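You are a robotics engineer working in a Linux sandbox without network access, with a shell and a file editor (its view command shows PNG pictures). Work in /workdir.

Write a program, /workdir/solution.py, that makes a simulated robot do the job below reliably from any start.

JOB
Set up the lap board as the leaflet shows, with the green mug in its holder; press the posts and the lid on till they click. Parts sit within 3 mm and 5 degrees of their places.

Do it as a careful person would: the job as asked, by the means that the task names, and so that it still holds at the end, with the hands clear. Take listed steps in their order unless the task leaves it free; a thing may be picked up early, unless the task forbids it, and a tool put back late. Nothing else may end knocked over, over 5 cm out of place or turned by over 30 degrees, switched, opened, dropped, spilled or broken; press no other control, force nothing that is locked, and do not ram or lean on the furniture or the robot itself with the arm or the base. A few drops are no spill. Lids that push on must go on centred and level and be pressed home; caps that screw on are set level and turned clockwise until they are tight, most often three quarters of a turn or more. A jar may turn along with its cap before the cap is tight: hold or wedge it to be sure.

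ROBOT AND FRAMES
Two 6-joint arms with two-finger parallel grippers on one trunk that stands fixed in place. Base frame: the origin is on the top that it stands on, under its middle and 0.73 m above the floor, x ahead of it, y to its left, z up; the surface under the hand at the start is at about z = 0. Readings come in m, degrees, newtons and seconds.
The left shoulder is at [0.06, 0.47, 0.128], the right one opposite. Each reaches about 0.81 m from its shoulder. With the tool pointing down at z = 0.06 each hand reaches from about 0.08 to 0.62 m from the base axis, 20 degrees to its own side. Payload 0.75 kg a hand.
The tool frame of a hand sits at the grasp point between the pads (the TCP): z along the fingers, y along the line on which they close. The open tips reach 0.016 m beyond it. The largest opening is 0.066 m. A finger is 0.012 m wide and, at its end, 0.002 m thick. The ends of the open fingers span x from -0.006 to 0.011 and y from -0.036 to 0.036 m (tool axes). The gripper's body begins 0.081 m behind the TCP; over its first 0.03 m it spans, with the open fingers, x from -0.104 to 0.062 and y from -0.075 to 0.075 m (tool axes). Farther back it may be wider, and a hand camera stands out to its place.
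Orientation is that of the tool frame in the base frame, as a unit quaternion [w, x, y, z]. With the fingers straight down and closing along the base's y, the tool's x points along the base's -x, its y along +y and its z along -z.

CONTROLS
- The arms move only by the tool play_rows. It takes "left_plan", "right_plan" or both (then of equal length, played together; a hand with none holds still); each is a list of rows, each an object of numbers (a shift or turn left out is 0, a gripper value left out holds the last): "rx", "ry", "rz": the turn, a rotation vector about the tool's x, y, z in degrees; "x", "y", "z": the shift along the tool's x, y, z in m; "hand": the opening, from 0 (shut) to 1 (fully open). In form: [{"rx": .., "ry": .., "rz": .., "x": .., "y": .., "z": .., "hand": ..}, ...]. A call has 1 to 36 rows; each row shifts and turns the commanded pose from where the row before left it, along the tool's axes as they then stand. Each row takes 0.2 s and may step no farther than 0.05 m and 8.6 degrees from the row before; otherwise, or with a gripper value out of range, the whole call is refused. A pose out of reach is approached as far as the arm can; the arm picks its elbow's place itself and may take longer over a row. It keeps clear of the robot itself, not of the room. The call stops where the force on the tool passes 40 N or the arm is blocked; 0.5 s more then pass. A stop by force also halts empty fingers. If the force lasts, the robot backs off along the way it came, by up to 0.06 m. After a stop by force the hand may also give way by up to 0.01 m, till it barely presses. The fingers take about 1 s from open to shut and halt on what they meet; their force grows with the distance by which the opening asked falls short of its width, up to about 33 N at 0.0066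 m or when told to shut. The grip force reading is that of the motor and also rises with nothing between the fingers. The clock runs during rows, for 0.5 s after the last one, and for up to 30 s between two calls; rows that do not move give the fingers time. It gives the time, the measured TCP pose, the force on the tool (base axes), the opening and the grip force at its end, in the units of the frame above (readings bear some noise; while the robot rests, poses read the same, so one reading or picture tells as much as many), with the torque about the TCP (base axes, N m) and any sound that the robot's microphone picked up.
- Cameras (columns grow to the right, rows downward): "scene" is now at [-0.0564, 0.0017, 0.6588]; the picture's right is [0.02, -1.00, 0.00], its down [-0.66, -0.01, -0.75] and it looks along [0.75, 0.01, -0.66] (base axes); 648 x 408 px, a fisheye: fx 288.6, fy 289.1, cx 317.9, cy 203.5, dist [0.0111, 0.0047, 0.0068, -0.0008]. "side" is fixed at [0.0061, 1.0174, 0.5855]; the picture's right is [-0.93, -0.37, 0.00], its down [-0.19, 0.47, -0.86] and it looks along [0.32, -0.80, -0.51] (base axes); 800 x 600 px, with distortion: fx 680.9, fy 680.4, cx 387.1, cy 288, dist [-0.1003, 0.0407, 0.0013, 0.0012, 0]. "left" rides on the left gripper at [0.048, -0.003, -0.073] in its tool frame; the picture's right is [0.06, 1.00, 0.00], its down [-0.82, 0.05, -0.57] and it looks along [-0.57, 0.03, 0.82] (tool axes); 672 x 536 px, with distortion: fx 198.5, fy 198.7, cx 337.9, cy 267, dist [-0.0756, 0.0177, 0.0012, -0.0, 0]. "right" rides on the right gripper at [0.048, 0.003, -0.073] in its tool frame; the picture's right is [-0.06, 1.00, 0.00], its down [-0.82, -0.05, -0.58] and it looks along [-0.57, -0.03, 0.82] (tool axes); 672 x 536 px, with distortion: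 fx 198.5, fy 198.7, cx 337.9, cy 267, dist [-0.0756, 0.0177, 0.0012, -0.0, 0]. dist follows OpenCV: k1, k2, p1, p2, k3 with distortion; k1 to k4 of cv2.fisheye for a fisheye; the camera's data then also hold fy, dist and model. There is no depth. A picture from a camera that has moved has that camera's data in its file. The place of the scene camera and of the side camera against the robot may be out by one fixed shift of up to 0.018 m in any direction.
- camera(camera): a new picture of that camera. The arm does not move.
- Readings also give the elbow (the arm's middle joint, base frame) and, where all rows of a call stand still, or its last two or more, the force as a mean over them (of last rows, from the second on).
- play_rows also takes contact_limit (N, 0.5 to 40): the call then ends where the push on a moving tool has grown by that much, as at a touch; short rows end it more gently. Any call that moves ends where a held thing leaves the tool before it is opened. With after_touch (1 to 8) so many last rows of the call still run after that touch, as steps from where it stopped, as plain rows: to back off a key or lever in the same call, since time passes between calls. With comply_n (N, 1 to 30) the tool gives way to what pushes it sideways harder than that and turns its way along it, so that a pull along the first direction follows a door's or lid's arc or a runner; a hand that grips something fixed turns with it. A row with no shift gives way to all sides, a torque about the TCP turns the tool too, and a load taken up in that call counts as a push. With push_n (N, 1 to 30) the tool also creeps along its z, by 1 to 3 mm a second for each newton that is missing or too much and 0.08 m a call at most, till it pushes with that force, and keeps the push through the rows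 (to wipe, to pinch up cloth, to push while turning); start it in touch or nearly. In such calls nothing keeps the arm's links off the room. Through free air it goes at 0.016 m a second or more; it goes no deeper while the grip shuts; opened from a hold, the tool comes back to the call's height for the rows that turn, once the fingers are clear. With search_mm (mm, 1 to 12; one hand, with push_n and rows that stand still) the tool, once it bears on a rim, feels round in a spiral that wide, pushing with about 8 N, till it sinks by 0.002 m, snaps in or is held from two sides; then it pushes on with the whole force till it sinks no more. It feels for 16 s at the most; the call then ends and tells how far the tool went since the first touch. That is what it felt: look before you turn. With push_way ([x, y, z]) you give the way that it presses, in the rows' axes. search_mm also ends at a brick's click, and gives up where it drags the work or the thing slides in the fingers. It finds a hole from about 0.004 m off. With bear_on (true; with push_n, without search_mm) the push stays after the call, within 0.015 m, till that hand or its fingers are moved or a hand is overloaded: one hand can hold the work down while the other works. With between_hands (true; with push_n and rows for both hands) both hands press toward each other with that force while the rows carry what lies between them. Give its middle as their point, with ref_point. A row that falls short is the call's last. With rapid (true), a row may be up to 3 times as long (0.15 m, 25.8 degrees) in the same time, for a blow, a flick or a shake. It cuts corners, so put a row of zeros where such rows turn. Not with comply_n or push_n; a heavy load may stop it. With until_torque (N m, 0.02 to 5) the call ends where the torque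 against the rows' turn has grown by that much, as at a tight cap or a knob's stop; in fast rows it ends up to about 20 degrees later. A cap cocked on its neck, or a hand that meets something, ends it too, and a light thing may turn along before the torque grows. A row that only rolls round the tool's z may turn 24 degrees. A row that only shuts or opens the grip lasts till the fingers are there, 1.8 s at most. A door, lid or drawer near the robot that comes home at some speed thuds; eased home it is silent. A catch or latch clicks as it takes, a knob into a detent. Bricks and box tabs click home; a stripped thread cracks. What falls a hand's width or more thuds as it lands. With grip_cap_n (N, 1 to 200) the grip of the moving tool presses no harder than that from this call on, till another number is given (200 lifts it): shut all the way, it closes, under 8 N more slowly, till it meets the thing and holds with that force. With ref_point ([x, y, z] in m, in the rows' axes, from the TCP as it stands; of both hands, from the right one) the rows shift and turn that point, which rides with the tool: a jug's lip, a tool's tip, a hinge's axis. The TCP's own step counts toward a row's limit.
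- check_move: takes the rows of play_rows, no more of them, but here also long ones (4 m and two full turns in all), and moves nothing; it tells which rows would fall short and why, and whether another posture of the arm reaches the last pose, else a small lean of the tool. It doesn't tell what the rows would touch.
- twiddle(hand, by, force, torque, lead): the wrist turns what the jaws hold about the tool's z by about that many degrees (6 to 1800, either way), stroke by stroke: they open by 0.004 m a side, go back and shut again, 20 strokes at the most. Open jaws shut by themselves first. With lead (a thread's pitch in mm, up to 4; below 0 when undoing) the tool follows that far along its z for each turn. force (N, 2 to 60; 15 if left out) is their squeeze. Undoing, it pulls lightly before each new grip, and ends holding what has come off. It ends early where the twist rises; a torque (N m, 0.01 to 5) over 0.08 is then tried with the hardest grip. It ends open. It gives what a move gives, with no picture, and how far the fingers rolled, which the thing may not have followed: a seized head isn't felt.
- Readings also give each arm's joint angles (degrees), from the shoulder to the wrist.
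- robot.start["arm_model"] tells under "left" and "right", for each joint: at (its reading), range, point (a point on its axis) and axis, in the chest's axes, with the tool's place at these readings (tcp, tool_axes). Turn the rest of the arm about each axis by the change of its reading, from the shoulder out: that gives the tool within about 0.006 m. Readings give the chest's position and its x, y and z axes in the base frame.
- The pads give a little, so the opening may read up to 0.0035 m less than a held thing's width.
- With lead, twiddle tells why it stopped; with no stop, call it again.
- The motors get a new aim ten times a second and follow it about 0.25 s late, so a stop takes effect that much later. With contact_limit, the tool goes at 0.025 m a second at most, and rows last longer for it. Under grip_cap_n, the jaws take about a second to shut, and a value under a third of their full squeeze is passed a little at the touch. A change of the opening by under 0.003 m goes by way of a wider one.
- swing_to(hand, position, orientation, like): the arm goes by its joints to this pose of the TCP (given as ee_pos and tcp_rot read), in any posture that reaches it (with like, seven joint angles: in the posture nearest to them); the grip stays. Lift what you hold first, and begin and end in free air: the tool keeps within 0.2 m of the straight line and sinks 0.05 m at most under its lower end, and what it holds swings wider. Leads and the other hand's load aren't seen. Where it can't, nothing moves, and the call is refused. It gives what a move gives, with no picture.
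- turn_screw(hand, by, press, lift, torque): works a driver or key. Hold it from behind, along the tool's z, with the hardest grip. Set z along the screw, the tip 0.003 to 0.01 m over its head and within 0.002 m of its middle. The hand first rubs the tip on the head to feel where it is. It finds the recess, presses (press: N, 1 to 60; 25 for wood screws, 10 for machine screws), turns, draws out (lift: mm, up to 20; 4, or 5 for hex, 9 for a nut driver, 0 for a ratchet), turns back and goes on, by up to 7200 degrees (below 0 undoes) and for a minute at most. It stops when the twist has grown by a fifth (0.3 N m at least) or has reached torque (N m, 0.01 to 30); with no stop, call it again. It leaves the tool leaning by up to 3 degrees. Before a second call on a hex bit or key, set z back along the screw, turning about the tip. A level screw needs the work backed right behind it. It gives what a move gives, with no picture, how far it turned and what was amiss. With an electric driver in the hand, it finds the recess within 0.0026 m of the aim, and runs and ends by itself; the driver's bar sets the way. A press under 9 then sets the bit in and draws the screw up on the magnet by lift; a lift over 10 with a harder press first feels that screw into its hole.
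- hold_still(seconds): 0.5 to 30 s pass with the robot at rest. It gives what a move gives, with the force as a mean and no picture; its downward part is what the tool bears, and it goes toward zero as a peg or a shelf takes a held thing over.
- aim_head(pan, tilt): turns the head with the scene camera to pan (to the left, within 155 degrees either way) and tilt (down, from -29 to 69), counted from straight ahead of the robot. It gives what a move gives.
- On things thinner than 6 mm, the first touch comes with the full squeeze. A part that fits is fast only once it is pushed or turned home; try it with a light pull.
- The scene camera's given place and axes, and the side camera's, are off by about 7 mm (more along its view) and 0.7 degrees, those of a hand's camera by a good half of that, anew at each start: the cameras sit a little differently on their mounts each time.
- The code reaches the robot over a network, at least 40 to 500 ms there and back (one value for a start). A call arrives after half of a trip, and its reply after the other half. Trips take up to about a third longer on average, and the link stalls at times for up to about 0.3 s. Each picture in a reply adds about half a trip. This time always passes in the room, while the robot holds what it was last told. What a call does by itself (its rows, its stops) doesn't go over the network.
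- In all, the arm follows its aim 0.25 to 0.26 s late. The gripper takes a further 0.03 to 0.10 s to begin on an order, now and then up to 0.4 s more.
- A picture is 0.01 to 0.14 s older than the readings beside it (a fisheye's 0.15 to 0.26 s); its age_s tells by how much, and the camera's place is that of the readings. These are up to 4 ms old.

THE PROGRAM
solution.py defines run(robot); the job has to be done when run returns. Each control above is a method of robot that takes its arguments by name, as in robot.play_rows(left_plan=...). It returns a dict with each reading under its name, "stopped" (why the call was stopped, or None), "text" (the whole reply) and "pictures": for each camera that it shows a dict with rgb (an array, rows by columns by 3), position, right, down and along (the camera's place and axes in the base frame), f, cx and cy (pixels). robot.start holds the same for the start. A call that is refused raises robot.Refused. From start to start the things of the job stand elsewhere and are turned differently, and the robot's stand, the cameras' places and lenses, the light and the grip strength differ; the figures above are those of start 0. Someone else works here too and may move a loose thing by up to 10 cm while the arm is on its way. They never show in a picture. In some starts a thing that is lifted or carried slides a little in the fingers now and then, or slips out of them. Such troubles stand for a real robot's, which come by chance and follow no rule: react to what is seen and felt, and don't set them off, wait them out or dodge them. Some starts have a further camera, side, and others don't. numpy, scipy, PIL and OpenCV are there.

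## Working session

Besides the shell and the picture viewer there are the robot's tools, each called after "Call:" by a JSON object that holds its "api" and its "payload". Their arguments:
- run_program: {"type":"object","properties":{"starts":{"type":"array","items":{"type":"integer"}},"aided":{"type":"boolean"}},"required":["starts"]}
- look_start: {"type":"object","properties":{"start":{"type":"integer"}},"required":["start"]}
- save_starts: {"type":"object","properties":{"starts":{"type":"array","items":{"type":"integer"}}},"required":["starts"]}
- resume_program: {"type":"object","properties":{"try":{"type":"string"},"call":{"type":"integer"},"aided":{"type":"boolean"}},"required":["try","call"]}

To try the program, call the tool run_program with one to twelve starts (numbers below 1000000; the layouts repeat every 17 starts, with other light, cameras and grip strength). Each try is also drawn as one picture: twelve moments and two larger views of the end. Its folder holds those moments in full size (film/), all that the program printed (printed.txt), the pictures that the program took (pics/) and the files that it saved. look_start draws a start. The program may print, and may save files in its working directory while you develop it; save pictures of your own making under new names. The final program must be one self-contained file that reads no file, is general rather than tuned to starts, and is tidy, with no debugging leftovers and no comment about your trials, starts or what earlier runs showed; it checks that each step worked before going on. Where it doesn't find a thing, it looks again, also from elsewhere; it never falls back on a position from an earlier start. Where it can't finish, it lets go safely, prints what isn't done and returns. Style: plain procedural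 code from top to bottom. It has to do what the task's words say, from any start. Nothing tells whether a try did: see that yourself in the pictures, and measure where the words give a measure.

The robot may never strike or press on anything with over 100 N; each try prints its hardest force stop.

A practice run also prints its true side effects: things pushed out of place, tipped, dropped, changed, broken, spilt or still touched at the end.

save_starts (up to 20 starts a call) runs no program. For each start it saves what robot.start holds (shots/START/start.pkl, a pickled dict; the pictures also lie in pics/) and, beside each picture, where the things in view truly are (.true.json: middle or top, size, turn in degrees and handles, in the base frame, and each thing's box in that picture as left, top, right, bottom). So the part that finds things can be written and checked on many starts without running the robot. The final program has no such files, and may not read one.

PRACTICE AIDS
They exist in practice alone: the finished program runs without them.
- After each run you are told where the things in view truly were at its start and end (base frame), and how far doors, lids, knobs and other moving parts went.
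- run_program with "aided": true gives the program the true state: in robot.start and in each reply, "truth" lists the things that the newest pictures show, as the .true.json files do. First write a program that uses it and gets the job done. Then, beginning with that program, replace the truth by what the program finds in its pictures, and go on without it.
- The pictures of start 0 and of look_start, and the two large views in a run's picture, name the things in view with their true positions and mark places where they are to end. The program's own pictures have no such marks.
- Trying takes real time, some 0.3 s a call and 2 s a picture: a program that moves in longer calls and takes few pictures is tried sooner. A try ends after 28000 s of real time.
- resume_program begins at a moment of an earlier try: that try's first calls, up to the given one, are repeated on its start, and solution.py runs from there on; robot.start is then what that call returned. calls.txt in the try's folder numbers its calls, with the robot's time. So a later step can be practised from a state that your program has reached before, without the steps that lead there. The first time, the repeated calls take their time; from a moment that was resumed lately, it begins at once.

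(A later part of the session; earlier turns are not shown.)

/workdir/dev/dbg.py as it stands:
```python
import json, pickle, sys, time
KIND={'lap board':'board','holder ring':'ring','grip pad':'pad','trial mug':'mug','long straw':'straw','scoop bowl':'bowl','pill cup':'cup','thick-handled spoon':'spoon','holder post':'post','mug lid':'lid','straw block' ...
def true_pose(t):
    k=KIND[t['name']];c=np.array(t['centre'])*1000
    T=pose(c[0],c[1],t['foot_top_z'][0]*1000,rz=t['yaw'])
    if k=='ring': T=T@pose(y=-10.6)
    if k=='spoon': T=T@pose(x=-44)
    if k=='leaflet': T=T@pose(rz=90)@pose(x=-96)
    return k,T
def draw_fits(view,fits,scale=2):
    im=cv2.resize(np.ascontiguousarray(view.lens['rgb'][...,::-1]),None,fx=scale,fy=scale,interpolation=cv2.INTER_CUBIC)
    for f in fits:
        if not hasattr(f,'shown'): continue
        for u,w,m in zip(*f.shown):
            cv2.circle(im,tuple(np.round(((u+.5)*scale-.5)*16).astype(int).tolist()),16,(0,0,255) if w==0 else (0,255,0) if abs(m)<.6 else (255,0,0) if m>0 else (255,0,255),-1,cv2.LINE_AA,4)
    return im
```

```bash
cd /workdir && cat src/h_work.py
```

```text
# ---------------------------------------------------------------- handling the parts

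def holding(arm):
    return 0.7 < arm.opening < PARTS[arm.held.name].width + 6


def measure_hold(w, arm, view, doubt=0.05):
    """Measures how the part sits in the fingers. A picture tells little about its distance from the camera,
    so that is trusted to within doubt, unless the part is seen to have slid."""
    thing, T, pinch = arm.held, tool(arm) @ arm.hold, tool(arm) @ pose(*PINCH)
    sight, wobble = pinch @ pose(ry=-28), np.array(PARTS[thing.name].wobble)
    fit = fit_thing(w, view, thing, T, sight, [2, 2, doubt, *wobble], 13)
    if fit.share < 0.75 or abs(unpose(inv(sight) @ fit.T @ inv(T) @ sight)[0]) > 1.5:
        fit = fit_thing(w, view, thing, T, pinch, [3, 2, 3, *wobble], 13)
    if fit.share < 0.75:
        fits = [fit_thing(w, view, thing, pinch @ pose(z=4, ry=turn) @ inv(pinch) @ T, pinch, [6, 4, 6, *2 * wobble], 24)
                for turn in (0, -12, 12, -28, 28)]
        fit = max([fit] + [other for other in fits if other.score > fit.score + 0.12], key=lambda fit: fit.score)
    if fit.share < 0.45 or not holding(arm):
        raise Trouble('the %s is not in the fingers as it should be' % thing.name)
    thing.T, arm.hold = fit.T, inv(tool(arm)) @ fit.T


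def approach(w, arm, thing, goal):
    """Brings the open hand over a part, following it if it is moved, and gives a grip that suits its goal."""
    opening = PARTS[thing.name].opening
    set_fingers(w, arm, opening)
    for _ in range(4):
        grip, before = plan_move(w, arm, thing, thing.T, goal)[1], thing.T
        if grip is None:
            break
        travel(w, arm, solve_joints(arm, pose(z=pick_rise(thing)) @ thing.T @ grip))
        view = look(w, arm)
        for other in w.things:
            if other is not thing and not other.on and apart(other.T, thing.T) < 180:
                track(w, view, other, doubt=8)
        T = locate(w, view, thing, apply(grip, PINCH), 0.6)
        if T is None:
            thing.T, thing.missed = NOWHERE, before
            raise Trouble('the %s is not where it was' % thing.name)
        thing.T = T
        change = unpose(inv(before @ grip) @ T @ grip)
        if (norm(change[:3]) < 15 and norm(change[3:]) < 12
                and effort(w, arm, T @ grip[None], pick_rise(thing), opening, thing)[0] < np.inf):
            return grip
    raise Trouble('the %s arm cannot get at the %s' % (arm.name, thing.name))


def pick(w, arm, thing, goal):
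    """Grips a part and lifts it."""
    part = PARTS[thing.name]
    grip = approach(w, arm, thing, goal)
    above = apply(thing.T, thing.kind.skin)[:, 2].max() - apply(thing.T @ grip, PINCH)[0, 2] + 12
    above = pose(z=min(above, pick_rise(thing))) @ thing.T @ grip
    glide(w, arm, above)
    settle(w, arm, above, PINCH, min((part.opening - part.width) / 8, 2))
    glide(w, arm, thing.T @ grip)
    if not track(w, look(w, arm), thing, apply(grip, PINCH)):
        raise Trouble('the %s is not between the fingers' % thing.name)
    settle(w, arm, thing.T @ grip, PINCH, 1.1)
    arm.held, arm.hold = thing, inv(tool(arm)) @ thing.T
    for other in w.things:
        other.goal = goal if other is thing else NOWHERE
    set_fingers(w, arm, 0)
    if not holding(arm):
        raise Trouble('the fingers missed the %s' % thing.name)
    height = max(pick_rise(thing), (part.depth + 20) * (apart(thing.T, goal) < 15))
    glide(w, arm, pose(z=height) @ tool(arm), 8)
    measure_hold(w, arm, look(w, arm), 0.3)


def push_home(w, arm, T, click):
    """Presses on the held part at the tool pose T: lightly, then harder up to the force click until it clicks."""
    foot = arm.hold[:3, 3]
    press(w, arm, T, foot, [1, 3])
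    for force in range(10, click + 1, 4):
        if not w.clicked:
            press(w, arm, T, foot, [force - 2, force])
    if click:
        press(w, arm, tool(arm), foot, [8, 5, 3])
    press(w, arm, tool(arm), foot, [0])


def is_fast(w, arm):
    """Tries the held part with a light pull."""
    T = tool(arm)
    glide(w, arm, pose(z=10) @ T, 5, False)
    fast = tool(arm)[2, 3] - T[2, 3] < 2.5
    if fast:
        glide(w, arm, T, 5, False)
    return fast


def seat(w, arm, goal, depth, click):
    """Lowers the held part by depth to the pose goal, unless it is held up, and tells whether it is home."""
    T = goal @ inv(arm.hold)
    w.clicked = False
    for height in range(depth - 8, 8, -25):
        glide(w, arm, pose(z=height) @ T, 7, False)
        if tool(arm)[2, 3] > T[2, 3] + height + 4.5:
            press(w, arm, pose(z=height) @ T, PINCH, [2, 4])
        if tool(arm)[2, 3] > T[2, 3] + height + 4.5:
            return False
    glide(w, arm, T, 7, False)
    push_home(w, arm, T, click)
    if click:
        return w.clicked or is_fast(w, arm)
    return (tool(arm) @ arm.hold)[2, 3] < goal[2, 3] + 4.5


def centre(w, arm, base, spot):
    """Evens out the play of the held part in its place, holding it just off the bottom."""
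    height = (tool(arm) @ arm.hold)[2, 3] + 1.5
    for _ in range(3):
        view = look(w, arm)
        measure_hold(w, arm, view)
        track_base(w, view, base, spot[:3, 3])
        goal = base.T @ spot
        if apart(arm.held.T, goal) < PARTS[arm.held.name].play:
            return
        settle(w, arm, pose(z=height - goal[2, 3]) @ goal @ inv(arm.hold), arm.hold[:3, 3], 0.8)


def release(w, arm):
    thing = arm.held
    thing.T = tool(arm) @ arm.hold
    set_fingers(w, arm, PARTS[thing.name].release)
    arm.held = None
    glide(w, arm, pose(z=pick_rise(thing) - 10) @ tool(arm), 8)


def in_sight(arm, point):
    """Tells whether a point in the tool's frame lies well inside the hand camera's picture."""
    return angle(unit(apply(inv(arm.mount), point)[0]), [0, 0, 1]) < 54


def measure_swing(w, arm, base):
    """Measures with the scene camera how a long part, whose foot the hand can't see, hangs over its base."""
    view = look(w)
    fit = fit_thing(w, view, base, base.T, base.T, [5, 5, 1, 0.1, 0.1, 0.1], 5)
    if fit.share > 0.7 and fit.count > 20:
        view.T = pose(*(base.T - fit.T)[:3, 3]) @ view.T
        fit = fit_thing(w, view, arm.held, arm.held.T, tool(arm) @ pose(*PINCH), [1, 0.1, 1, 0.03, 4, 0.03], 10)
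        if fit.share > 0.7 and fit.count > 20:
            foot = (inv(tool(arm)) @ fit.T)[:3, 3]
            swing = np.degrees(np.cross(unit(arm.hold[:3, 3] - PINCH), unit(foot - PINCH))[1])
            arm.hold = pose(*PINCH, ry=swing) @ pose(*-PINCH) @ arm.hold


def line_up(w, arm, base, spot, depth):
    """Brings the held part just over a spot on a base. Gives its goal, or None if it has turned in the fingers."""
    frame = base or Record(T=pose())
    planned, mouth = frame.T @ spot @ inv(arm.hold), spot[:3, 3] + [0, 0, depth]
    blind = base and not in_sight(arm, apply(arm.hold, [0, 0, -10]))
    if blind:
        travel(w, arm, solve_joints(arm, pose(*-140 * unit(planned[:2, 2]), depth + 20) @ planned))
        track_base(w, look(w, arm), base, mouth)
    travel(w, arm, solve_joints(arm, pose(z=depth + 20) @ planned))
    for height, tolerance in ((7, 2), (4, 0.7)):
        view = look(w, arm)
        measure_hold(w, arm, view)
        if blind:
            measure_swing(w, arm, base)
        elif base:
            track_base(w, view, base, mouth)
        T = frame.T @ spot @ inv(arm.hold)
        if norm(unpose(inv(planned) @ T)[3:]) > 4:
            return None
        settle(w, arm, pose(z=depth + height) @ T, arm.hold[:3, 3], tolerance)
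    return frame.T @ spot


def place(w, arm, base, spot, depth):
    """Sets the held part on a spot on a base (None: the table) and lets go. Where it doesn't go in, it is tried
    again, and then a little to each side. Gives the spot, turned as the part came to sit."""
    thing, part = arm.held, PARTS[arm.held.name]
    spots = spot @ symmetries(thing)
    for attempt, aside in enumerate([(0, 0), (0, 0), (0, 0), (2, 0), (-2, 0), (0, 2), (0, -2)]):
        poses = (base.T if base else pose()) @ spots @ inv(arm.hold)
        costs = effort(w, arm, poses, depth + 20, part.release, thing, slack=3)
        costs += norm(unpose(inv(tool(arm)) @ poses)[:, 3:], axis=1) / 10 * bool(attempt)
        if costs.min() == np.inf:
            break
        spot = spots[costs.argmin()]
        goal = line_up(w, arm, base, spot @ pose(*aside), depth)
        if goal is None:
            continue
        if seat(w, arm, goal, depth, part.click if base else 0):
            if base and part.play:
                centre(w, arm, base, spot)
            release(w, arm)
            return spot
        glide(w, arm, pose(z=depth + 20) @ goal @ inv(arm.hold), 8)
    raise Trouble('the %s does not go into its place' % thing.name)


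def inspect(w, arm, thing, base, spot):
    """Checks that a part which has been let go sits in its place."""
    view, top = look(w, arm), pose(z=0.8 * thing.kind.bulk[:, 6].max())
    track_base(w, view, base, spot[:3, 3])
    goal = base.T @ spot
    fit = fit_thing(w, view, thing, goal, goal @ top, [3, 3, 0.4, 0.5, 0.5, 3], 10)
    x, y, z, rx, ry, rz = unpose(inv(goal @ top) @ fit.T @ top)
    misfit = np.array([np.hypot(x, y), abs(z), norm([rx, ry, rz * bool(thing.kind.period)])])
    _say('   misfit', thing.name, misfit.round(1))  #dbg
    limits = [2.6, 3.5, 4] if PARTS[thing.name].play else [5, 4, 4.5]
    if (misfit > limits).any() or fit.count > 25 and fit.share < 0.5:
        raise Trouble('the %s does not sit well' % thing.name)
    thing.T = goal @ pose(x, y)


def resting_places(w, thing):
    """Where a part can be set down for a while: a base, a spot on it, the depth to go in, and the pose there."""
    if thing.name == 'straw':
        return [(named(w, 'block'), IN_BLOCK, 40, named(w, 'block').T @ IN_BLOCK)]
    x, y, yaw = np.reshape(np.meshgrid(range(60, 541, 60), range(-510, 511, 60), range(0, thing.kind.period or 1, 45)),
                           (3, -1))
    spots = pose(x, y, rz=yaw)
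    points = apply(spots, thing.kind.skin * [1, 1, 0] + [0, 0, 5])
    gaps = [box_gaps(apply(inv(other.T), points), other.kind.bulk) for other in w.things if other is not thing]
    gaps = np.min(gaps + [box_gaps(points, FIXTURES) - 20, points[..., 0] + 30], (0, 2))
    return [(None, spot, 0, spot) for spot in spots[gaps > 25]]


def relay(w, thing, goal, limit):
    """Moves a part to where it can be gripped better for its goal, if that costs less than limit."""
    best = None
    for *place_there, T in resting_places(w, thing):
        onward = min(plan_move(w, arm, thing, T, goal)[0] for arm in w.arms)
        for arm in w.arms if onward < limit else []:
            cost = plan_move(w, arm, thing, thing.T, T)[0] + onward
            if cost < limit:
                limit, best = cost, (arm, T, place_there)
    if best:
        arm, T, place_there = best
        pick(w, arm, thing, T)
        place(w, arm, *place_there)
    return bool(best)


def do_step(w, step):
    """Takes the handiest part for a step to its place, or first to where it is handier."""
    part = PARTS[step.name]
    base = named(w, part.base)
    goal = base.T @ step.spot
    loose = [thing for thing in w.things if thing.name == step.name and not thing.on]
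    for thing in loose:
        if thing.T is NOWHERE:
            hunt(w, thing)
    loose = [thing for thing in loose if apart(thing.T, goal) < 70] or loose
    options = [(plan_move(w, arm, thing, thing.T, goal)[0], arm, thing) for thing in loose for arm in w.arms]
    cost, arm, thing = min(options, key=lambda option: option[0])
    if cost < 40 or not relay(w, thing, goal, cost - 15):
        pick(w, arm, thing, goal)
        spot = place(w, arm, base, step.spot, part.depth)
        if part.click:
            thing.T = base.T @ spot
        else:
            inspect(w, arm, thing, base, spot)
        step.thing, thing.on = thing, base
        for arm in w.arms:
            arm.failures = []


def clear_hand(w, arm):
    """After a trouble: sets down what the hand still holds, opens it and takes it away."""
    read(w, w.robot.hold_still(seconds=1))
    if arm.held and not holding(arm):
        set_fingers(w, arm, max(PARTS[arm.held.name].release, arm.opening + 8))
        arm.held.T, arm.held = NOWHERE, None
    if tool(arm)[2, 3] < 280:
        rise(w, arm, 60 + (PARTS[arm.held.name].depth if arm.held else 0))
    if arm.held:
        thing, places = arm.held, resting_places(w, arm.held)
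        costs = [effort(w, arm, T @ symmetries(thing) @ inv(arm.hold), depth + 20, PARTS[thing.name].opening, thing).min()
                 + apart(T, tool(arm)) / 150 for _, _, depth, T in places]
        if min(costs, default=np.inf) == np.inf:
            raise Trouble('there is no place to set the %s down' % thing.name)
        place(w, arm, *places[np.argmin(costs)][:3])
    park(w, arm)


def let_go(w, arm):
    """As the last resort: lowers what the hand holds until it touches, opens the hand and lifts it."""
    if arm.held:
        down = dict(zip('xyz', (-0.012 * tool(arm)[2, :3]).tolist()))
        with suppress(Trouble):
            send(w, arm, [down] * 36, contact_limit=10)
        set_fingers(w, arm, arm.opening + 12)
        arm.held.T, arm.held = NOWHERE, None
        guess_command(arm)
    rise(w, arm, 80)


def recover(w):
    """Gets both hands empty and clear, by the gentlest means that works."""
    for arm in w.arms:
        arm.failures.append(joints(arm))
        for remedy in (clear_hand, clear_hand, let_go):
            try:
                remedy(w, arm)
                break
            except (Trouble, w.robot.Refused) as trouble:
                print('Trouble:', trouble)


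# ---------------------------------------------------------------- the job

def wake(robot):
    """What the program knows at the start: its arms, and things that it has yet to find."""
    w = Record(robot=robot, clicked=False, scene_error=pose(), calibrated=False,
               things=[Record(name=name, kind=KINDS[name], T=NOWHERE, goal=NOWHERE, missed=NOWHERE, on=None)
                       for name in [*KINDS, 'post', 'post']],
               arms=[Record(name=name, stand=pose(), offsets=np.zeros(6), bias=np.zeros(6), held=None, failures=[])
                     for name in SIDES])
    read(w, robot.start)
    for arm in w.arms:
        arm.given_mount = arm.mount = inv(tool(arm)) @ camera_pose(robot.start['pictures'][arm.name])
        guess_command(arm)
    robot.aim_head(pan=0, tilt=58)
    return w


def run(robot):
    w = wake(robot)
    places = ([('pad', HOLDER)] + [('post', np.add(HOLDER, lug)) for lug in LUGS]
              + [('ring', HOLDER), ('mug', HOLDER), ('lid', (0, 0)), ('straw', (0, 0)),
                 ('cup', CUP_RIM), ('bowl', BOWL_RIM), ('spoon', SLOT)])
    todo = steps = [Record(name=name, spot=pose(*at, PARTS[name].seat), thing=None, tries=0) for name, at in places]
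    while todo and todo[0].tries < 8:
        todo[0].tries += 1
        try:
            for arm in w.arms:
                if not w.calibrated:
                    rise(w, arm, max(310 - tool(arm)[2, 3], 0))
                park(w, arm)
            survey(w)
            todo = [step for step in steps if not (step.thing and step.thing.on)]
            if not w.calibrated:
                calibrate(w)
                far = [norm((named(w, 'board').T @ step.spot)[:3, 3] - shoulder(w.arms[0])) for step in steps[1:4]]
                steps[1:4] = [steps[1 + i] for i in np.argsort(far)[::-1]]
            elif todo:
                do_step(w, todo[0])
        except (Trouble, robot.Refused) as trouble:
            print('Trouble:', trouble)
            recover(w)
    print('Not done: ' + ', '.join(step.name for step in todo) if todo else 'The lap board is set up.')
```

```bash
cd /workdir && cat dev/mock.py && cat dev/trace.py && cat dev/build.py && cat dev/ed.py
```

```text
"""A crude stand-in robot for catching errors in the logic: python dev/mock.py START [events]"""
import sys,os,pickle,json,subprocess
subprocess.run([sys.executable,'/workdir/dev/build.py','tmp'])
exec(compile(open('/workdir/tmp/sol.py').read(),'/workdir/tmp/sol.py','exec'))
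exec(open('/workdir/dev/dbg.py').read())
class Mock:
    class Refused(Exception): pass
    def __init__(s,st,events=()):
        s.rng=np.random.default_rng(st); s0=pickle.load(open(f'/workdir/shots/{st%17}/start.pkl','rb')); s.s0=s0; s.t=0; s.events=[e.split(':') for e in events]
        TR={}
        for cam in s0['pictures']:
            for t in json.load(open(f'/workdir/shots/{st%17}/pics/000_{cam}.true.json'))['things']:
                if t['name'] in KIND: TR[tuple(t['centre'])]=true_pose(t)
        s.things=[Record(name=k,kind=KINDS[k],T=T,clicked=False,on=None) for k,T in TR.values()]
        s.arms={}
        for h in SIDES:
            a=Record(name=h,offsets=s.rng.normal(0,[1.5,.5,.5,4,1,4]),bias=s.rng.normal(0,.1,6),held=None,opening=66.)
            a.reading=np.delete(s0[h+'_joint angles'],2)*[-SIDES[h],1,1,-SIDES[h],1,-SIDES[h]]; a.cmd=tool(a,a.reading-sag(a,a.reading))
            a.given=inv(tool(a,a.reading))@camera_pose(s0['pictures'][h]); a.mount=pose(*s.rng.normal(0,[2,2,2,.2,.2,.2]))@a.given; s.arms[h]=a
        s.scene=camera_pose(pickle.load(open('/workdir/shots/4/start.pkl','rb'))['pictures']['scene']); s.err=pose(*s.rng.normal(0,[7,7,7,.5,.5,.5]))
        s.start=dict(s.reply(),pictures=s0['pictures']); s.gap=99
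    def reply(s,text='',stopped=None):
        r=dict(text=text,stopped=stopped,t=s.t)
        for h,a in s.arms.items():
            r[h+'_joint angles']=np.insert(a.reading*[-SIDES[h],1,1,-SIDES[h],1,-SIDES[h]],2,0).round(1).tolist(); r[h+'_ee_pos']=(tool(a,a.reading)[:3,3]/1000).round(4).tolist()
            r[h+'_opening']=a.opening/1000; r[h+'_ft_force']=[0,0,0]; r[h+'_grip_force']=0
        return r
    def aim_head(s,**k): return s.reply()
    def hold_still(s,seconds): s.t+=seconds; return s.reply()
    def swing_to(s,hand,position,orientation,like=None):
        a=s.arms[hand]; a.cmd=pose(*np.multiply(position,1000),*Rotation.from_quat(np.roll(orientation,-1)).as_rotvec(degrees=True)); s.step(a,0); return s.reply()
    def seats(s,t):
        B=named(s,'board').T; p=PARTS[t.name]; base=named(s,p.base).T
        return [base@pose(*at,p.seat) for at in dict(post=np.add(HOLDER,LUGS),lid=[(0,0)],straw=[(0,0)],cup=[CUP_RIM],bowl=[BOWL_RIM],spoon=[SLOT]).get(t.name,[HOLDER])]
    def floor(s,t):
        for S in s.seats(t):
            if norm(S[:2,3]-t.T[:2,3])<(9 if t.name in('straw','mug') else 3.5): return S[2,3],S
        return (TOP if box_gaps(apply(inv(named(s,'board').T),t.T[:3,3]*[1,1,0]+[0,0,1]),KINDS['board'].bulk)[0]<0 else 0),None
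    def step(s,a,jit):
        c=solve_joints(a,a.cmd); c=c+sag(a,c)+jit; a.reading=np.clip(a.reading,c-STICTION,c+STICTION); s.t+=.2; text=''
        if a.held:
            t=a.held; t.T=tool(a)@a.hold; z,S=(a.z,a.S) if getattr(a,'touch',0) else s.floor(t); a.z,a.S=z,S; F=0
            a.touch=apply(t.T,t.kind.shape.corners)[:,2].min()<z
            if a.touch:
                for _ in range(4):
                    if S is not None and t.name in('post','lid'):
                        J=jacobian(a,joints(a),a.hold[:3,3])[:3]; D=np.degrees(J.T)/STIFFNESS[:,None]; f=np.linalg.solve(J@D,S[:3,3]-t.T[:3,3]); F+=f[2]; a.reading=a.reading+D@f; t.T=tool(a)@a.hold; continue
                    J=jacobian(a,joints(a),a.hold[:3,3])[2]; d=np.degrees(J)/STIFFNESS; f=(z-apply(t.T,t.kind.shape.corners)[:,2].min())/(J@d); F+=f; a.reading=a.reading+d*f; t.T=tool(a)@a.hold
            if F>11 and S is not None and not t.clicked and t.name in('post','lid'): t.clicked=True; text='heard: snap'
        near=min(s.things,key=lambda t:box_gaps(apply(inv(t.T)@tool(a),PINCH),t.kind.bulk)[0]+99*(t.name not in PARTS))
        g=clearance(s,a,joints(a),a.opening,a.held or near)
        if g<0: _say('COLLISION %.1f'%g,near.name)
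        return text
    def event(s,what,name):
        for e in s.events:
            if e[:2]==[what,name]: s.events.remove(e); _say('EVENT',e); return [float(x) for x in e[2:]] or [0]
    def play_rows(s,left_plan=None,right_plan=None,**k):
        a=s.arms['left' if left_plan else 'right']; rows=left_plan or right_plan; text=''; jit=s.rng.normal(0,.15,6)*('hand' not in rows[0])
        if len(rows)>36: raise s.Refused('rows')
        if not a.held and len(rows)>8:
            E=a.cmd
            for r in rows: E=E@pose(*[r.get(k,0)*1000 for k in 'xyz'],*[r.get('r'+k,0) for k in 'xyz'])
            t=min([t for t in s.things if t.name in PARTS],key=lambda t:norm(t.T[:2,3]-E[:2,3]))
            if norm(t.T[:2,3]-E[:2,3])<60 and E[2,3]<apply(t.T,t.kind.skin)[:,2].max()+90 and s.event('move',t.name):
                t=named(s,'block') if t.name=='straw' else t
                for _ in range(200):
                    D=pose(*unit(s.rng.normal(size=2))*s.rng.uniform(40,100))
                    if min(box_gaps(apply(inv(o.T)@D@t.T,t.kind.skin),o.kind.bulk).min() for o in s.things if o is not t and (o.name,t.name)!=('straw','block'))>25 and box_gaps(apply(D@t.T,t.kind.skin),FIXTURES).min()>25: break
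                t.T=D@t.T
                if t.name=='block': named(s,'straw').T=D@named(s,'straw').T
        for i,r in enumerate(rows):
            v=np.array([r.get(k,0)*1000 for k in 'xyz']+[r.get('r'+k,0) for k in 'xyz'])
            if norm(v[:3])>50 or norm(v[3:])>8.6: raise s.Refused('step %s'%v)
            a.cmd=a.cmd@pose(*v); text+=s.step(a,jit)
            if a.held and len(rows)>8 and i==2:
                e=s.event('drop',a.held.name)
                if e:
                    t=a.held; a.held=None; a.opening=0; R=pose(rz=s.rng.uniform(0,360))@pose(ry=e[0]); R=pose(z=-apply(R,t.kind.shape.corners)[:,2].min())@R
                    for k in range(300):
                        T=pose(*t.T[:2,3]+s.rng.normal(0,10+k/3,2))@R
                        if min(box_gaps(apply(inv(o.T)@T,t.kind.skin),o.kind.bulk).min() for o in s.things if o is not t)>12 and box_gaps(apply(T,t.kind.skin),FIXTURES).min()>25: break
                    t.T=T; return s.reply('thud','a held thing left the tool')
            if 'hand' in r:
                want=r['hand']*66
                if a.held and want>a.opening:
                    t=a.held; a.held=None; a.touch=0; z,S=s.floor(t)
                    if t.T[2,2]>.9: t.T=pose(*(t.T if S is None else S)[:2,3],z,rz=np.degrees(np.arctan2(t.T[1,0],t.T[0,0])))
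                elif not a.held and want<a.opening:
                    for t in s.things:
                        if t.name in PARTS and want<PARTS[t.name].width<a.opening and norm(apply(t.T@symmetries(t)[:,None]@PARTS[t.name].grips,PINCH)-apply(tool(a),PINCH),axis=-1).min()<7:
                            a.held=t; a.hold=inv(tool(a))@t.T; a.touch=0
                a.opening=PARTS[a.held.name].width-1 if a.held else want
        s.t+=.7; return s.reply(text)
    def camera(s,camera):
        a=s.arms.get(camera); given=tool(a,a.reading)@a.given if a else s.scene; T=tool(a)@a.mount if a else given@s.err
        lens=s.s0['pictures'][camera]; view=Record(lens=lens); H,W=lens['rgb'].shape[:2]; im=np.full((H*2,W*2,3),130,np.uint8); polys=[]
        bodies=[(t.kind.shape,t.T,t.name) for t in s.things]+[(fingers(b.opening),tool(b),'f') for b in s.arms.values()]
        for shape,P,name in bodies:
            _,quads,normals,planes=facing(shape,inv(T)@P)
            for q,n,c,pc in zip(quads[planes<0],unit(normals[planes<0]),shape.colours[planes<0],shape.piece[planes<0]):
                if name=='f' and c==COLOUR.unseen: continue
                k=1 if name in('board','leaflet') else int(norm(q[0]-q[3])/6)+1
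                for j in range(k):
                    u=np.array([q[0]+(q[3]-q[0])*j/k,q[1]+(q[2]-q[1])*j/k,q[1]+(q[2]-q[1])*(j+1)/k,q[0]+(q[3]-q[0])*(j+1)/k])
                    d=norm(u.mean(0))+(name=='board')*(3000+3000*(pc==0))+(name=='leaflet')*9000
                    if name in('board','leaflet'): u=np.linspace(u,np.roll(u,-1,0),30,axis=1).reshape(-1,3)
                    if unit(u)[:,2].max()<.3: continue
                    u=u[unit(u)[:,2]>.02]
                    polys.append((d,u,PALETTE[c]*(.8+.2*(T[:3,:3]@n)[2])))
        for d,u,c in sorted(polys,key=lambda p:-p[0]):
            cv2.fillPoly(im,[np.round((project(view,u)*2+.5)*16).astype(np.int32)],c.tolist(),cv2.LINE_8,4)
        im=cv2.GaussianBlur(cv2.resize(im,(W,H),interpolation=cv2.INTER_AREA),(0,0),.7)
        back={v:k for k,v in KIND.items()}
        truth=[dict(name=back[t.name],centre=(apply(t.T,(t.kind.shape.corners.min(0)+t.kind.shape.corners.max(0))/2)[0]/1000).tolist(),yaw=np.degrees(np.arctan2(t.T[1,0],t.T[0,0])),tilt=0,foot_top_z=0) for t in s.things]
        return dict(text='',stopped=None,truth=truth,pictures={camera:dict(lens,rgb=im,position=given[:3,3]/1000,right=given[:3,0],down=given[:3,1],along=given[:3,2])})
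if __name__=='__main__':
    st=int(sys.argv[1]); _D.dir=f'/workdir/tmp/mock{st}'; os.makedirs(_D.dir,exist_ok=True); os.system(f'rm -f {_D.dir}/*')
    m=Mock(st,sys.argv[2:]); run(m)
    print(st,'sim %.0f s'%m.t,'calls',len(_D.calls),'pics',len(_D.views),'NOT PLACED:',[t.name for t in m.things if t.name in PARTS and m.floor(t)[1] is None],'collisions',open(_D.dir+'/log.txt').read().count('COLLISION'))


# ================================================================ tracing (development only)
import json, pickle, sys, time, traceback, os
np.set_printoptions(suppress=True, linewidth=220, precision=2)
_KIND={'lap board':'board','holder ring':'ring','grip pad':'pad','trial mug':'mug','long straw':'straw','scoop bowl':'bowl','pill cup':'cup','thick-handled spoon':'spoon','holder post':'post','mug lid':'lid','straw block':'block','leaflet':'leaflet'}
_D = Record(log=None, calls=[], t=0, view=None, fits=[], truth=[], n=0, moves=[], quiet=0, w=None, dir='.', views=[], draw=True)
def _say(*a):
    print('[%d %.0f]' % (len(_D.calls), _D.t), *a, file=_D.log, flush=True)
class _Robot:
    def __init__(s, robot): s._r = robot; s.start = robot.start; s.Refused = robot.Refused
    def __getattr__(s, name):
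        def call(**k):
            try: r = getattr(s._r, name)(**k)
            except s._r.Refused as e:
                _D.calls.append((name, k, str(e))); _say('REFUSED', name, e); raise
            c = dict(r); c['pictures'] = {n: dict(p, rgb=cv2.imencode('.png', p['rgb'], [cv2.IMWRITE_PNG_COMPRESSION, 1])[1] if _D.dir == '.' else None) for n, p in (r.get('pictures') or {}).items()}
            _D.calls.append((name, k, c)); _D.t = r.get('t', _D.t)
            if name == 'camera': _D.truth = r.get('truth') or []
            else:
                extra = [l for l in r['text'].split('\n') if l and not l.startswith(('t:', 'left', 'right', 'chest', 'head'))]
                if extra or r['stopped']: _say('TEXT', name, r['stopped'], '|'.join(extra)[:400])
            return r
        return call
def _vs_truth(name, T):
    c = apply(T, KINDS[name].shape.corners); m = KINDS[name].shape.corners; m = apply(T, (m.min(0) + m.max(0)) / 2)[0]
    ts = [t for t in _D.truth if _KIND.get(t['name']) == name]
    if not ts: return ''
    t = min(ts, key=lambda t: norm(np.array(t['centre']) * 1000 - m)); p = KINDS[name].period
    yaw = (np.degrees(np.arctan2(T[1, 0], T[0, 0])) - t['yaw'] + p / 2) % p - p / 2 if p else 0
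    return 'ERR %s yaw %.1f tilt %.1f/%s z %s' % ((m - np.array(t['centre']) * 1000).round(1), yaw, angle(T[:3, 2], [0, 0, 1]), t['tilt'], t['foot_top_z'])
def _flush():
    if _D.view is None or not _D.draw: return
    im = cv2.resize(np.ascontiguousarray(_D.view.lens['rgb'][..., ::-1]), None, fx=2, fy=2, interpolation=cv2.INTER_CUBIC)
    for f in _D.fits:
        if hasattr(f, 'shown'):
            for u, wt, m in zip(*f.shown):
                cv2.circle(im, tuple(np.round(((u + .5) * 2 - .5) * 16).astype(int).tolist()), 20, (0, 0, 255) if wt == 0 else (0, 255, 0) if abs(m) < .8 else (255, 0, 0) if m > 0 else (255, 0, 255), -1, cv2.LINE_AA, 4)
    cv2.imwrite('%s/v%03d.jpg' % (_D.dir, _D.n), im, [cv2.IMWRITE_JPEG_QUALITY, 88]); _D.view = None; _D.fits = []
def _wrap(name):
    def deco(f):
        g = globals().get(name)
        if g: globals()[name] = lambda *a, **k: f(g, *a, **k)
    return deco
@_wrap('look')
def _(g, w, arm=None):
    _flush(); v = g(w, arm); _D.view = v; _D.n = len(_D.calls); _say('LOOK', arm.name if arm else 'scene', 'v%03d' % _D.n)
    _D.views.append(dict(n=_D.n, arm=arm and arm.name, T=v.T, truth=_D.truth, arms=[{k: (x.name if k == 'held' and x else x) for k, x in vars(a).items()} for a in w.arms], things=[(t.name, t.T) for t in w.things]))
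    return v
@_wrap('read')
def _(g, w, r): _D.w = w; return g(w, r)
@_wrap('fit_outline')
def _(g, view, shape, T, others, about, spread, reach, *a, **k):
    f = g(view, shape, T, others, about, spread, reach, *a, **k)
    if f.count: f.shown = view.shown
    name = next((n for n, k in KINDS.items() if k.shape is shape), 'fingers')
    if not _D.quiet and T[2, 3] > -999:
        _D.fits.append(f); _say('  fit', name, 'share %.2f n %d' % (f.share, f.count), 'moved', unpose(inv(about) @ f.T @ inv(T) @ about).round(1), _vs_truth(name, f.T) if name in KINDS else '')
        if _D.views: _D.views[-1].setdefault('fits', []).append((name, T, about, spread, reach, f.T, f.share))
    return f
@_wrap('search')
def _(g, w, view, thing, *a, **k):
    _D.quiet += 1; t0 = time.time()
    try: fs = g(w, view, thing, *a, **k)
    finally: _D.quiet -= 1
    f = max(fs, key=lambda f: f.score, default=Record(share=0))
    _D.fits.append(f); _say('  search', thing.name, a, 'share %.2f' % f.share, (str(unpose(f.T).round(0)) + ' n %d ' % f.count + _vs_truth(thing.name, f.T)) if f.share else '', '%.1fs' % (time.time() - t0)); return fs
@_wrap('adjust')
def _(g, w, shots):
    t0 = time.time(); r = g(w, shots)
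    _say('  adjust', *[np.r_[a.offsets, unpose(a.mount @ inv(a.given_mount))] for a in w.arms], unpose(w.scene_error), _vs_truth('board', named(w, 'board').T), '%.1fs' % (time.time() - t0))
    _say('   worst %.1f' % r); return r
@_wrap('misfit')
def _(g, thing, *a): r = g(thing, *a); _say('   misfit', thing.name, r.round(1)); return r
@_wrap('plan_move')
def _(g, w, arm, thing, *a):
    r = g(w, arm, thing, *a)
    if r[1] is not None: _say('   plan', arm.name, thing.name, 'cost %.1f tilt %.0f' % (r[0], -np.sign(r[1][2, 0]) * angle(r[1][:3, 2], [0, 0, -1])), apply(r[1], PINCH)[0].round())
    return r
@_wrap('follow')
def _(g, w, arm, way, *a, **k):
    q0, b0 = joints(arm), arm.bias; g(w, arm, way, *a, **k)
    _D.moves.append((len(_D.calls), arm.name, q0, np.array(way), joints(arm), arm.command + arm.offsets, b0, a, k))
    _say('    move', arm.name[0], len(way), 'at', apply(tool(arm), PINCH)[0].round(1), 'miss', (apply(tool(arm), PINCH) - apply(tool(arm, way[-1]), PINCH))[0].round(1), (joints(arm) - way[-1]).round(2), 'F', arm.force, 'open %.1f' % arm.opening)
@_wrap('press')
def _(g, w, arm, T, point, forces, *a, **k):
    g(w, arm, T, point, forces, *a, **k); _say('    press', np.round(forces[-1], 1), len(forces), 'miss', (apply(tool(arm), point) - apply(T, point))[0].round(1), unpose(tool(arm) @ inv(T))[3:].round(1), 'F', arm.force, 'open %.1f' % arm.opening, 'clicked', w.clicked)
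@_wrap('settle')
def _(g, w, arm, T, point, *a, **k):
    n = len(_D.calls); r = g(w, arm, T, point, *a, **k); _say('   settle', len(_D.calls) - n, 'miss', (apply(tool(arm), point) - apply(T, point))[0].round(1), unpose(tool(arm) @ inv(T))[3:].round(1), 'bias', arm.bias); return r
@_wrap('set_fingers')
def _(g, w, arm, *a, **k): g(w, arm, *a, **k); _say('   fingers', a, '-> %.1f' % arm.opening, _D.calls[-1][2].get(arm.name + '_grip_force'))
for _n in 'measure_swing centre is_fast pick place seat park survey calibrate find_all relay clear_hand approach release let_go inspect hunt'.split():
    @_wrap(_n)
    def _(g, *a, _n=_n, **k):
        _say(_n.upper(), *[x.name for x in a if hasattr(x, 'name')])
        try: return g(*a, **k)
        except Trouble as e: _say('TROUBLE', _n, e); raise
@_wrap('run')
def _(g, robot):
    _D.log = open(_D.dir + '/log.txt', 'w'); t0 = time.time()
    try: g(_Robot(robot))
    except Exception: _say(traceback.format_exc()); print(traceback.format_exc()[-700:])
    _flush(); _say('END real %.0f cpu %.0f' % (time.time() - t0, time.process_time()))
    pickle.dump((robot.start, _D.calls), open(_D.dir + '/calls.pkl', 'wb')); pickle.dump((_D.moves, _D.views), open(_D.dir + '/data.pkl', 'wb'))
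import sys,glob
s=''.join(open(f).read() for f in sorted(glob.glob('/workdir/src/*.py')))
if 'final' in sys.argv: s=''.join(l for l in s.splitlines(True) if not l.rstrip().endswith('#dbg'))
else: s+=open('/workdir/dev/trace.py').read()
compile(s,'solution.py','exec')
open('/workdir/solution.py' if 'tmp' not in sys.argv else '/workdir/tmp/sol.py','w').write(s); print(len(s.splitlines()),'lines')
import glob
def sub(old,new,count=1):
    hits=[p for p in sorted(glob.glob('/workdir/src/*.py')) if old in open(p).read()]
    assert len(hits)==1,(hits,old)
    s=open(hits[0]).read(); assert s.count(old)==count,(s.count(old),old)
    open(hits[0],'w').write(s.replace(old,new))
def func(name,new):
    import re
    for p in sorted(glob.glob('/workdir/src/*.py')):
        s=open(p).read(); m=re.search(r'^def %s\(.*?(?=^\S|\Z)'%name+'',s,re.S|re.M) if 0 else re.search(r'^def %s\(.*\n(?:(?:[ \t].*)?\n)*'%name,s,re.M)
        if m:
            open(p,'w').write(s[:m.start()]+(new.strip('\n')+('\n\n\n' if name!='run' else '\n') if new else '')+s[m.end():]); return
    raise KeyError(name)
```

```bash
cd /workdir && export OMP_NUM_THREADS=1 OPENBLAS_NUM_THREADS=1 && sed -i 's/a=Record(name=h,offsets=/a=Record(name=h,stand=pose(),offsets=/' dev/mock.py && (python dev/mock.py 5 > tmp/m5.txt 2>&1 & sleep 3; python dev/mock.py 1 > tmp/m1.txt 2>&1; wait; tail -20 tmp/m5.txt tmp/m1.txt 2>/dev/null || (tail -n 20 tmp/m5.txt; tail -n 20 tmp/m1.txt))
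```

```text
1457 lines
The lap board is set up.
5 sim 536 s calls 475 pics 103 NOT PLACED: [] collisions 0
1457 lines
The lap board is set up.
1 sim 565 s calls 506 pics 103 NOT PLACED: [] collisions 0
```

```bash
cd /workdir && grep -E "MEASURE_SWING|TROUBLE|RELAY|PLACE" tmp/mock5/log.txt | head -40; echo; grep -E "MEASURE_SWING|TROUBLE|RELAY" tmp/mock1/log.txt | head; python dev/build.py
```

```text
[64 76] PLACE right board
[100 120] PLACE left board
[132 157] PLACE left board
[165 194] PLACE left board
[197 228] PLACE left board
[218 251] RELAY mug
[231 264] PLACE right
[261 296] PLACE left board
[303 339] PLACE right mug
[338 383] PLACE right lid
[344 395] MEASURE_SWING right lid
[350 398] MEASURE_SWING right lid
[385 438] PLACE left board
[418 472] PLACE left board
[453 511] PLACE right board

[439 487] RELAY spoon
1457 lines
```

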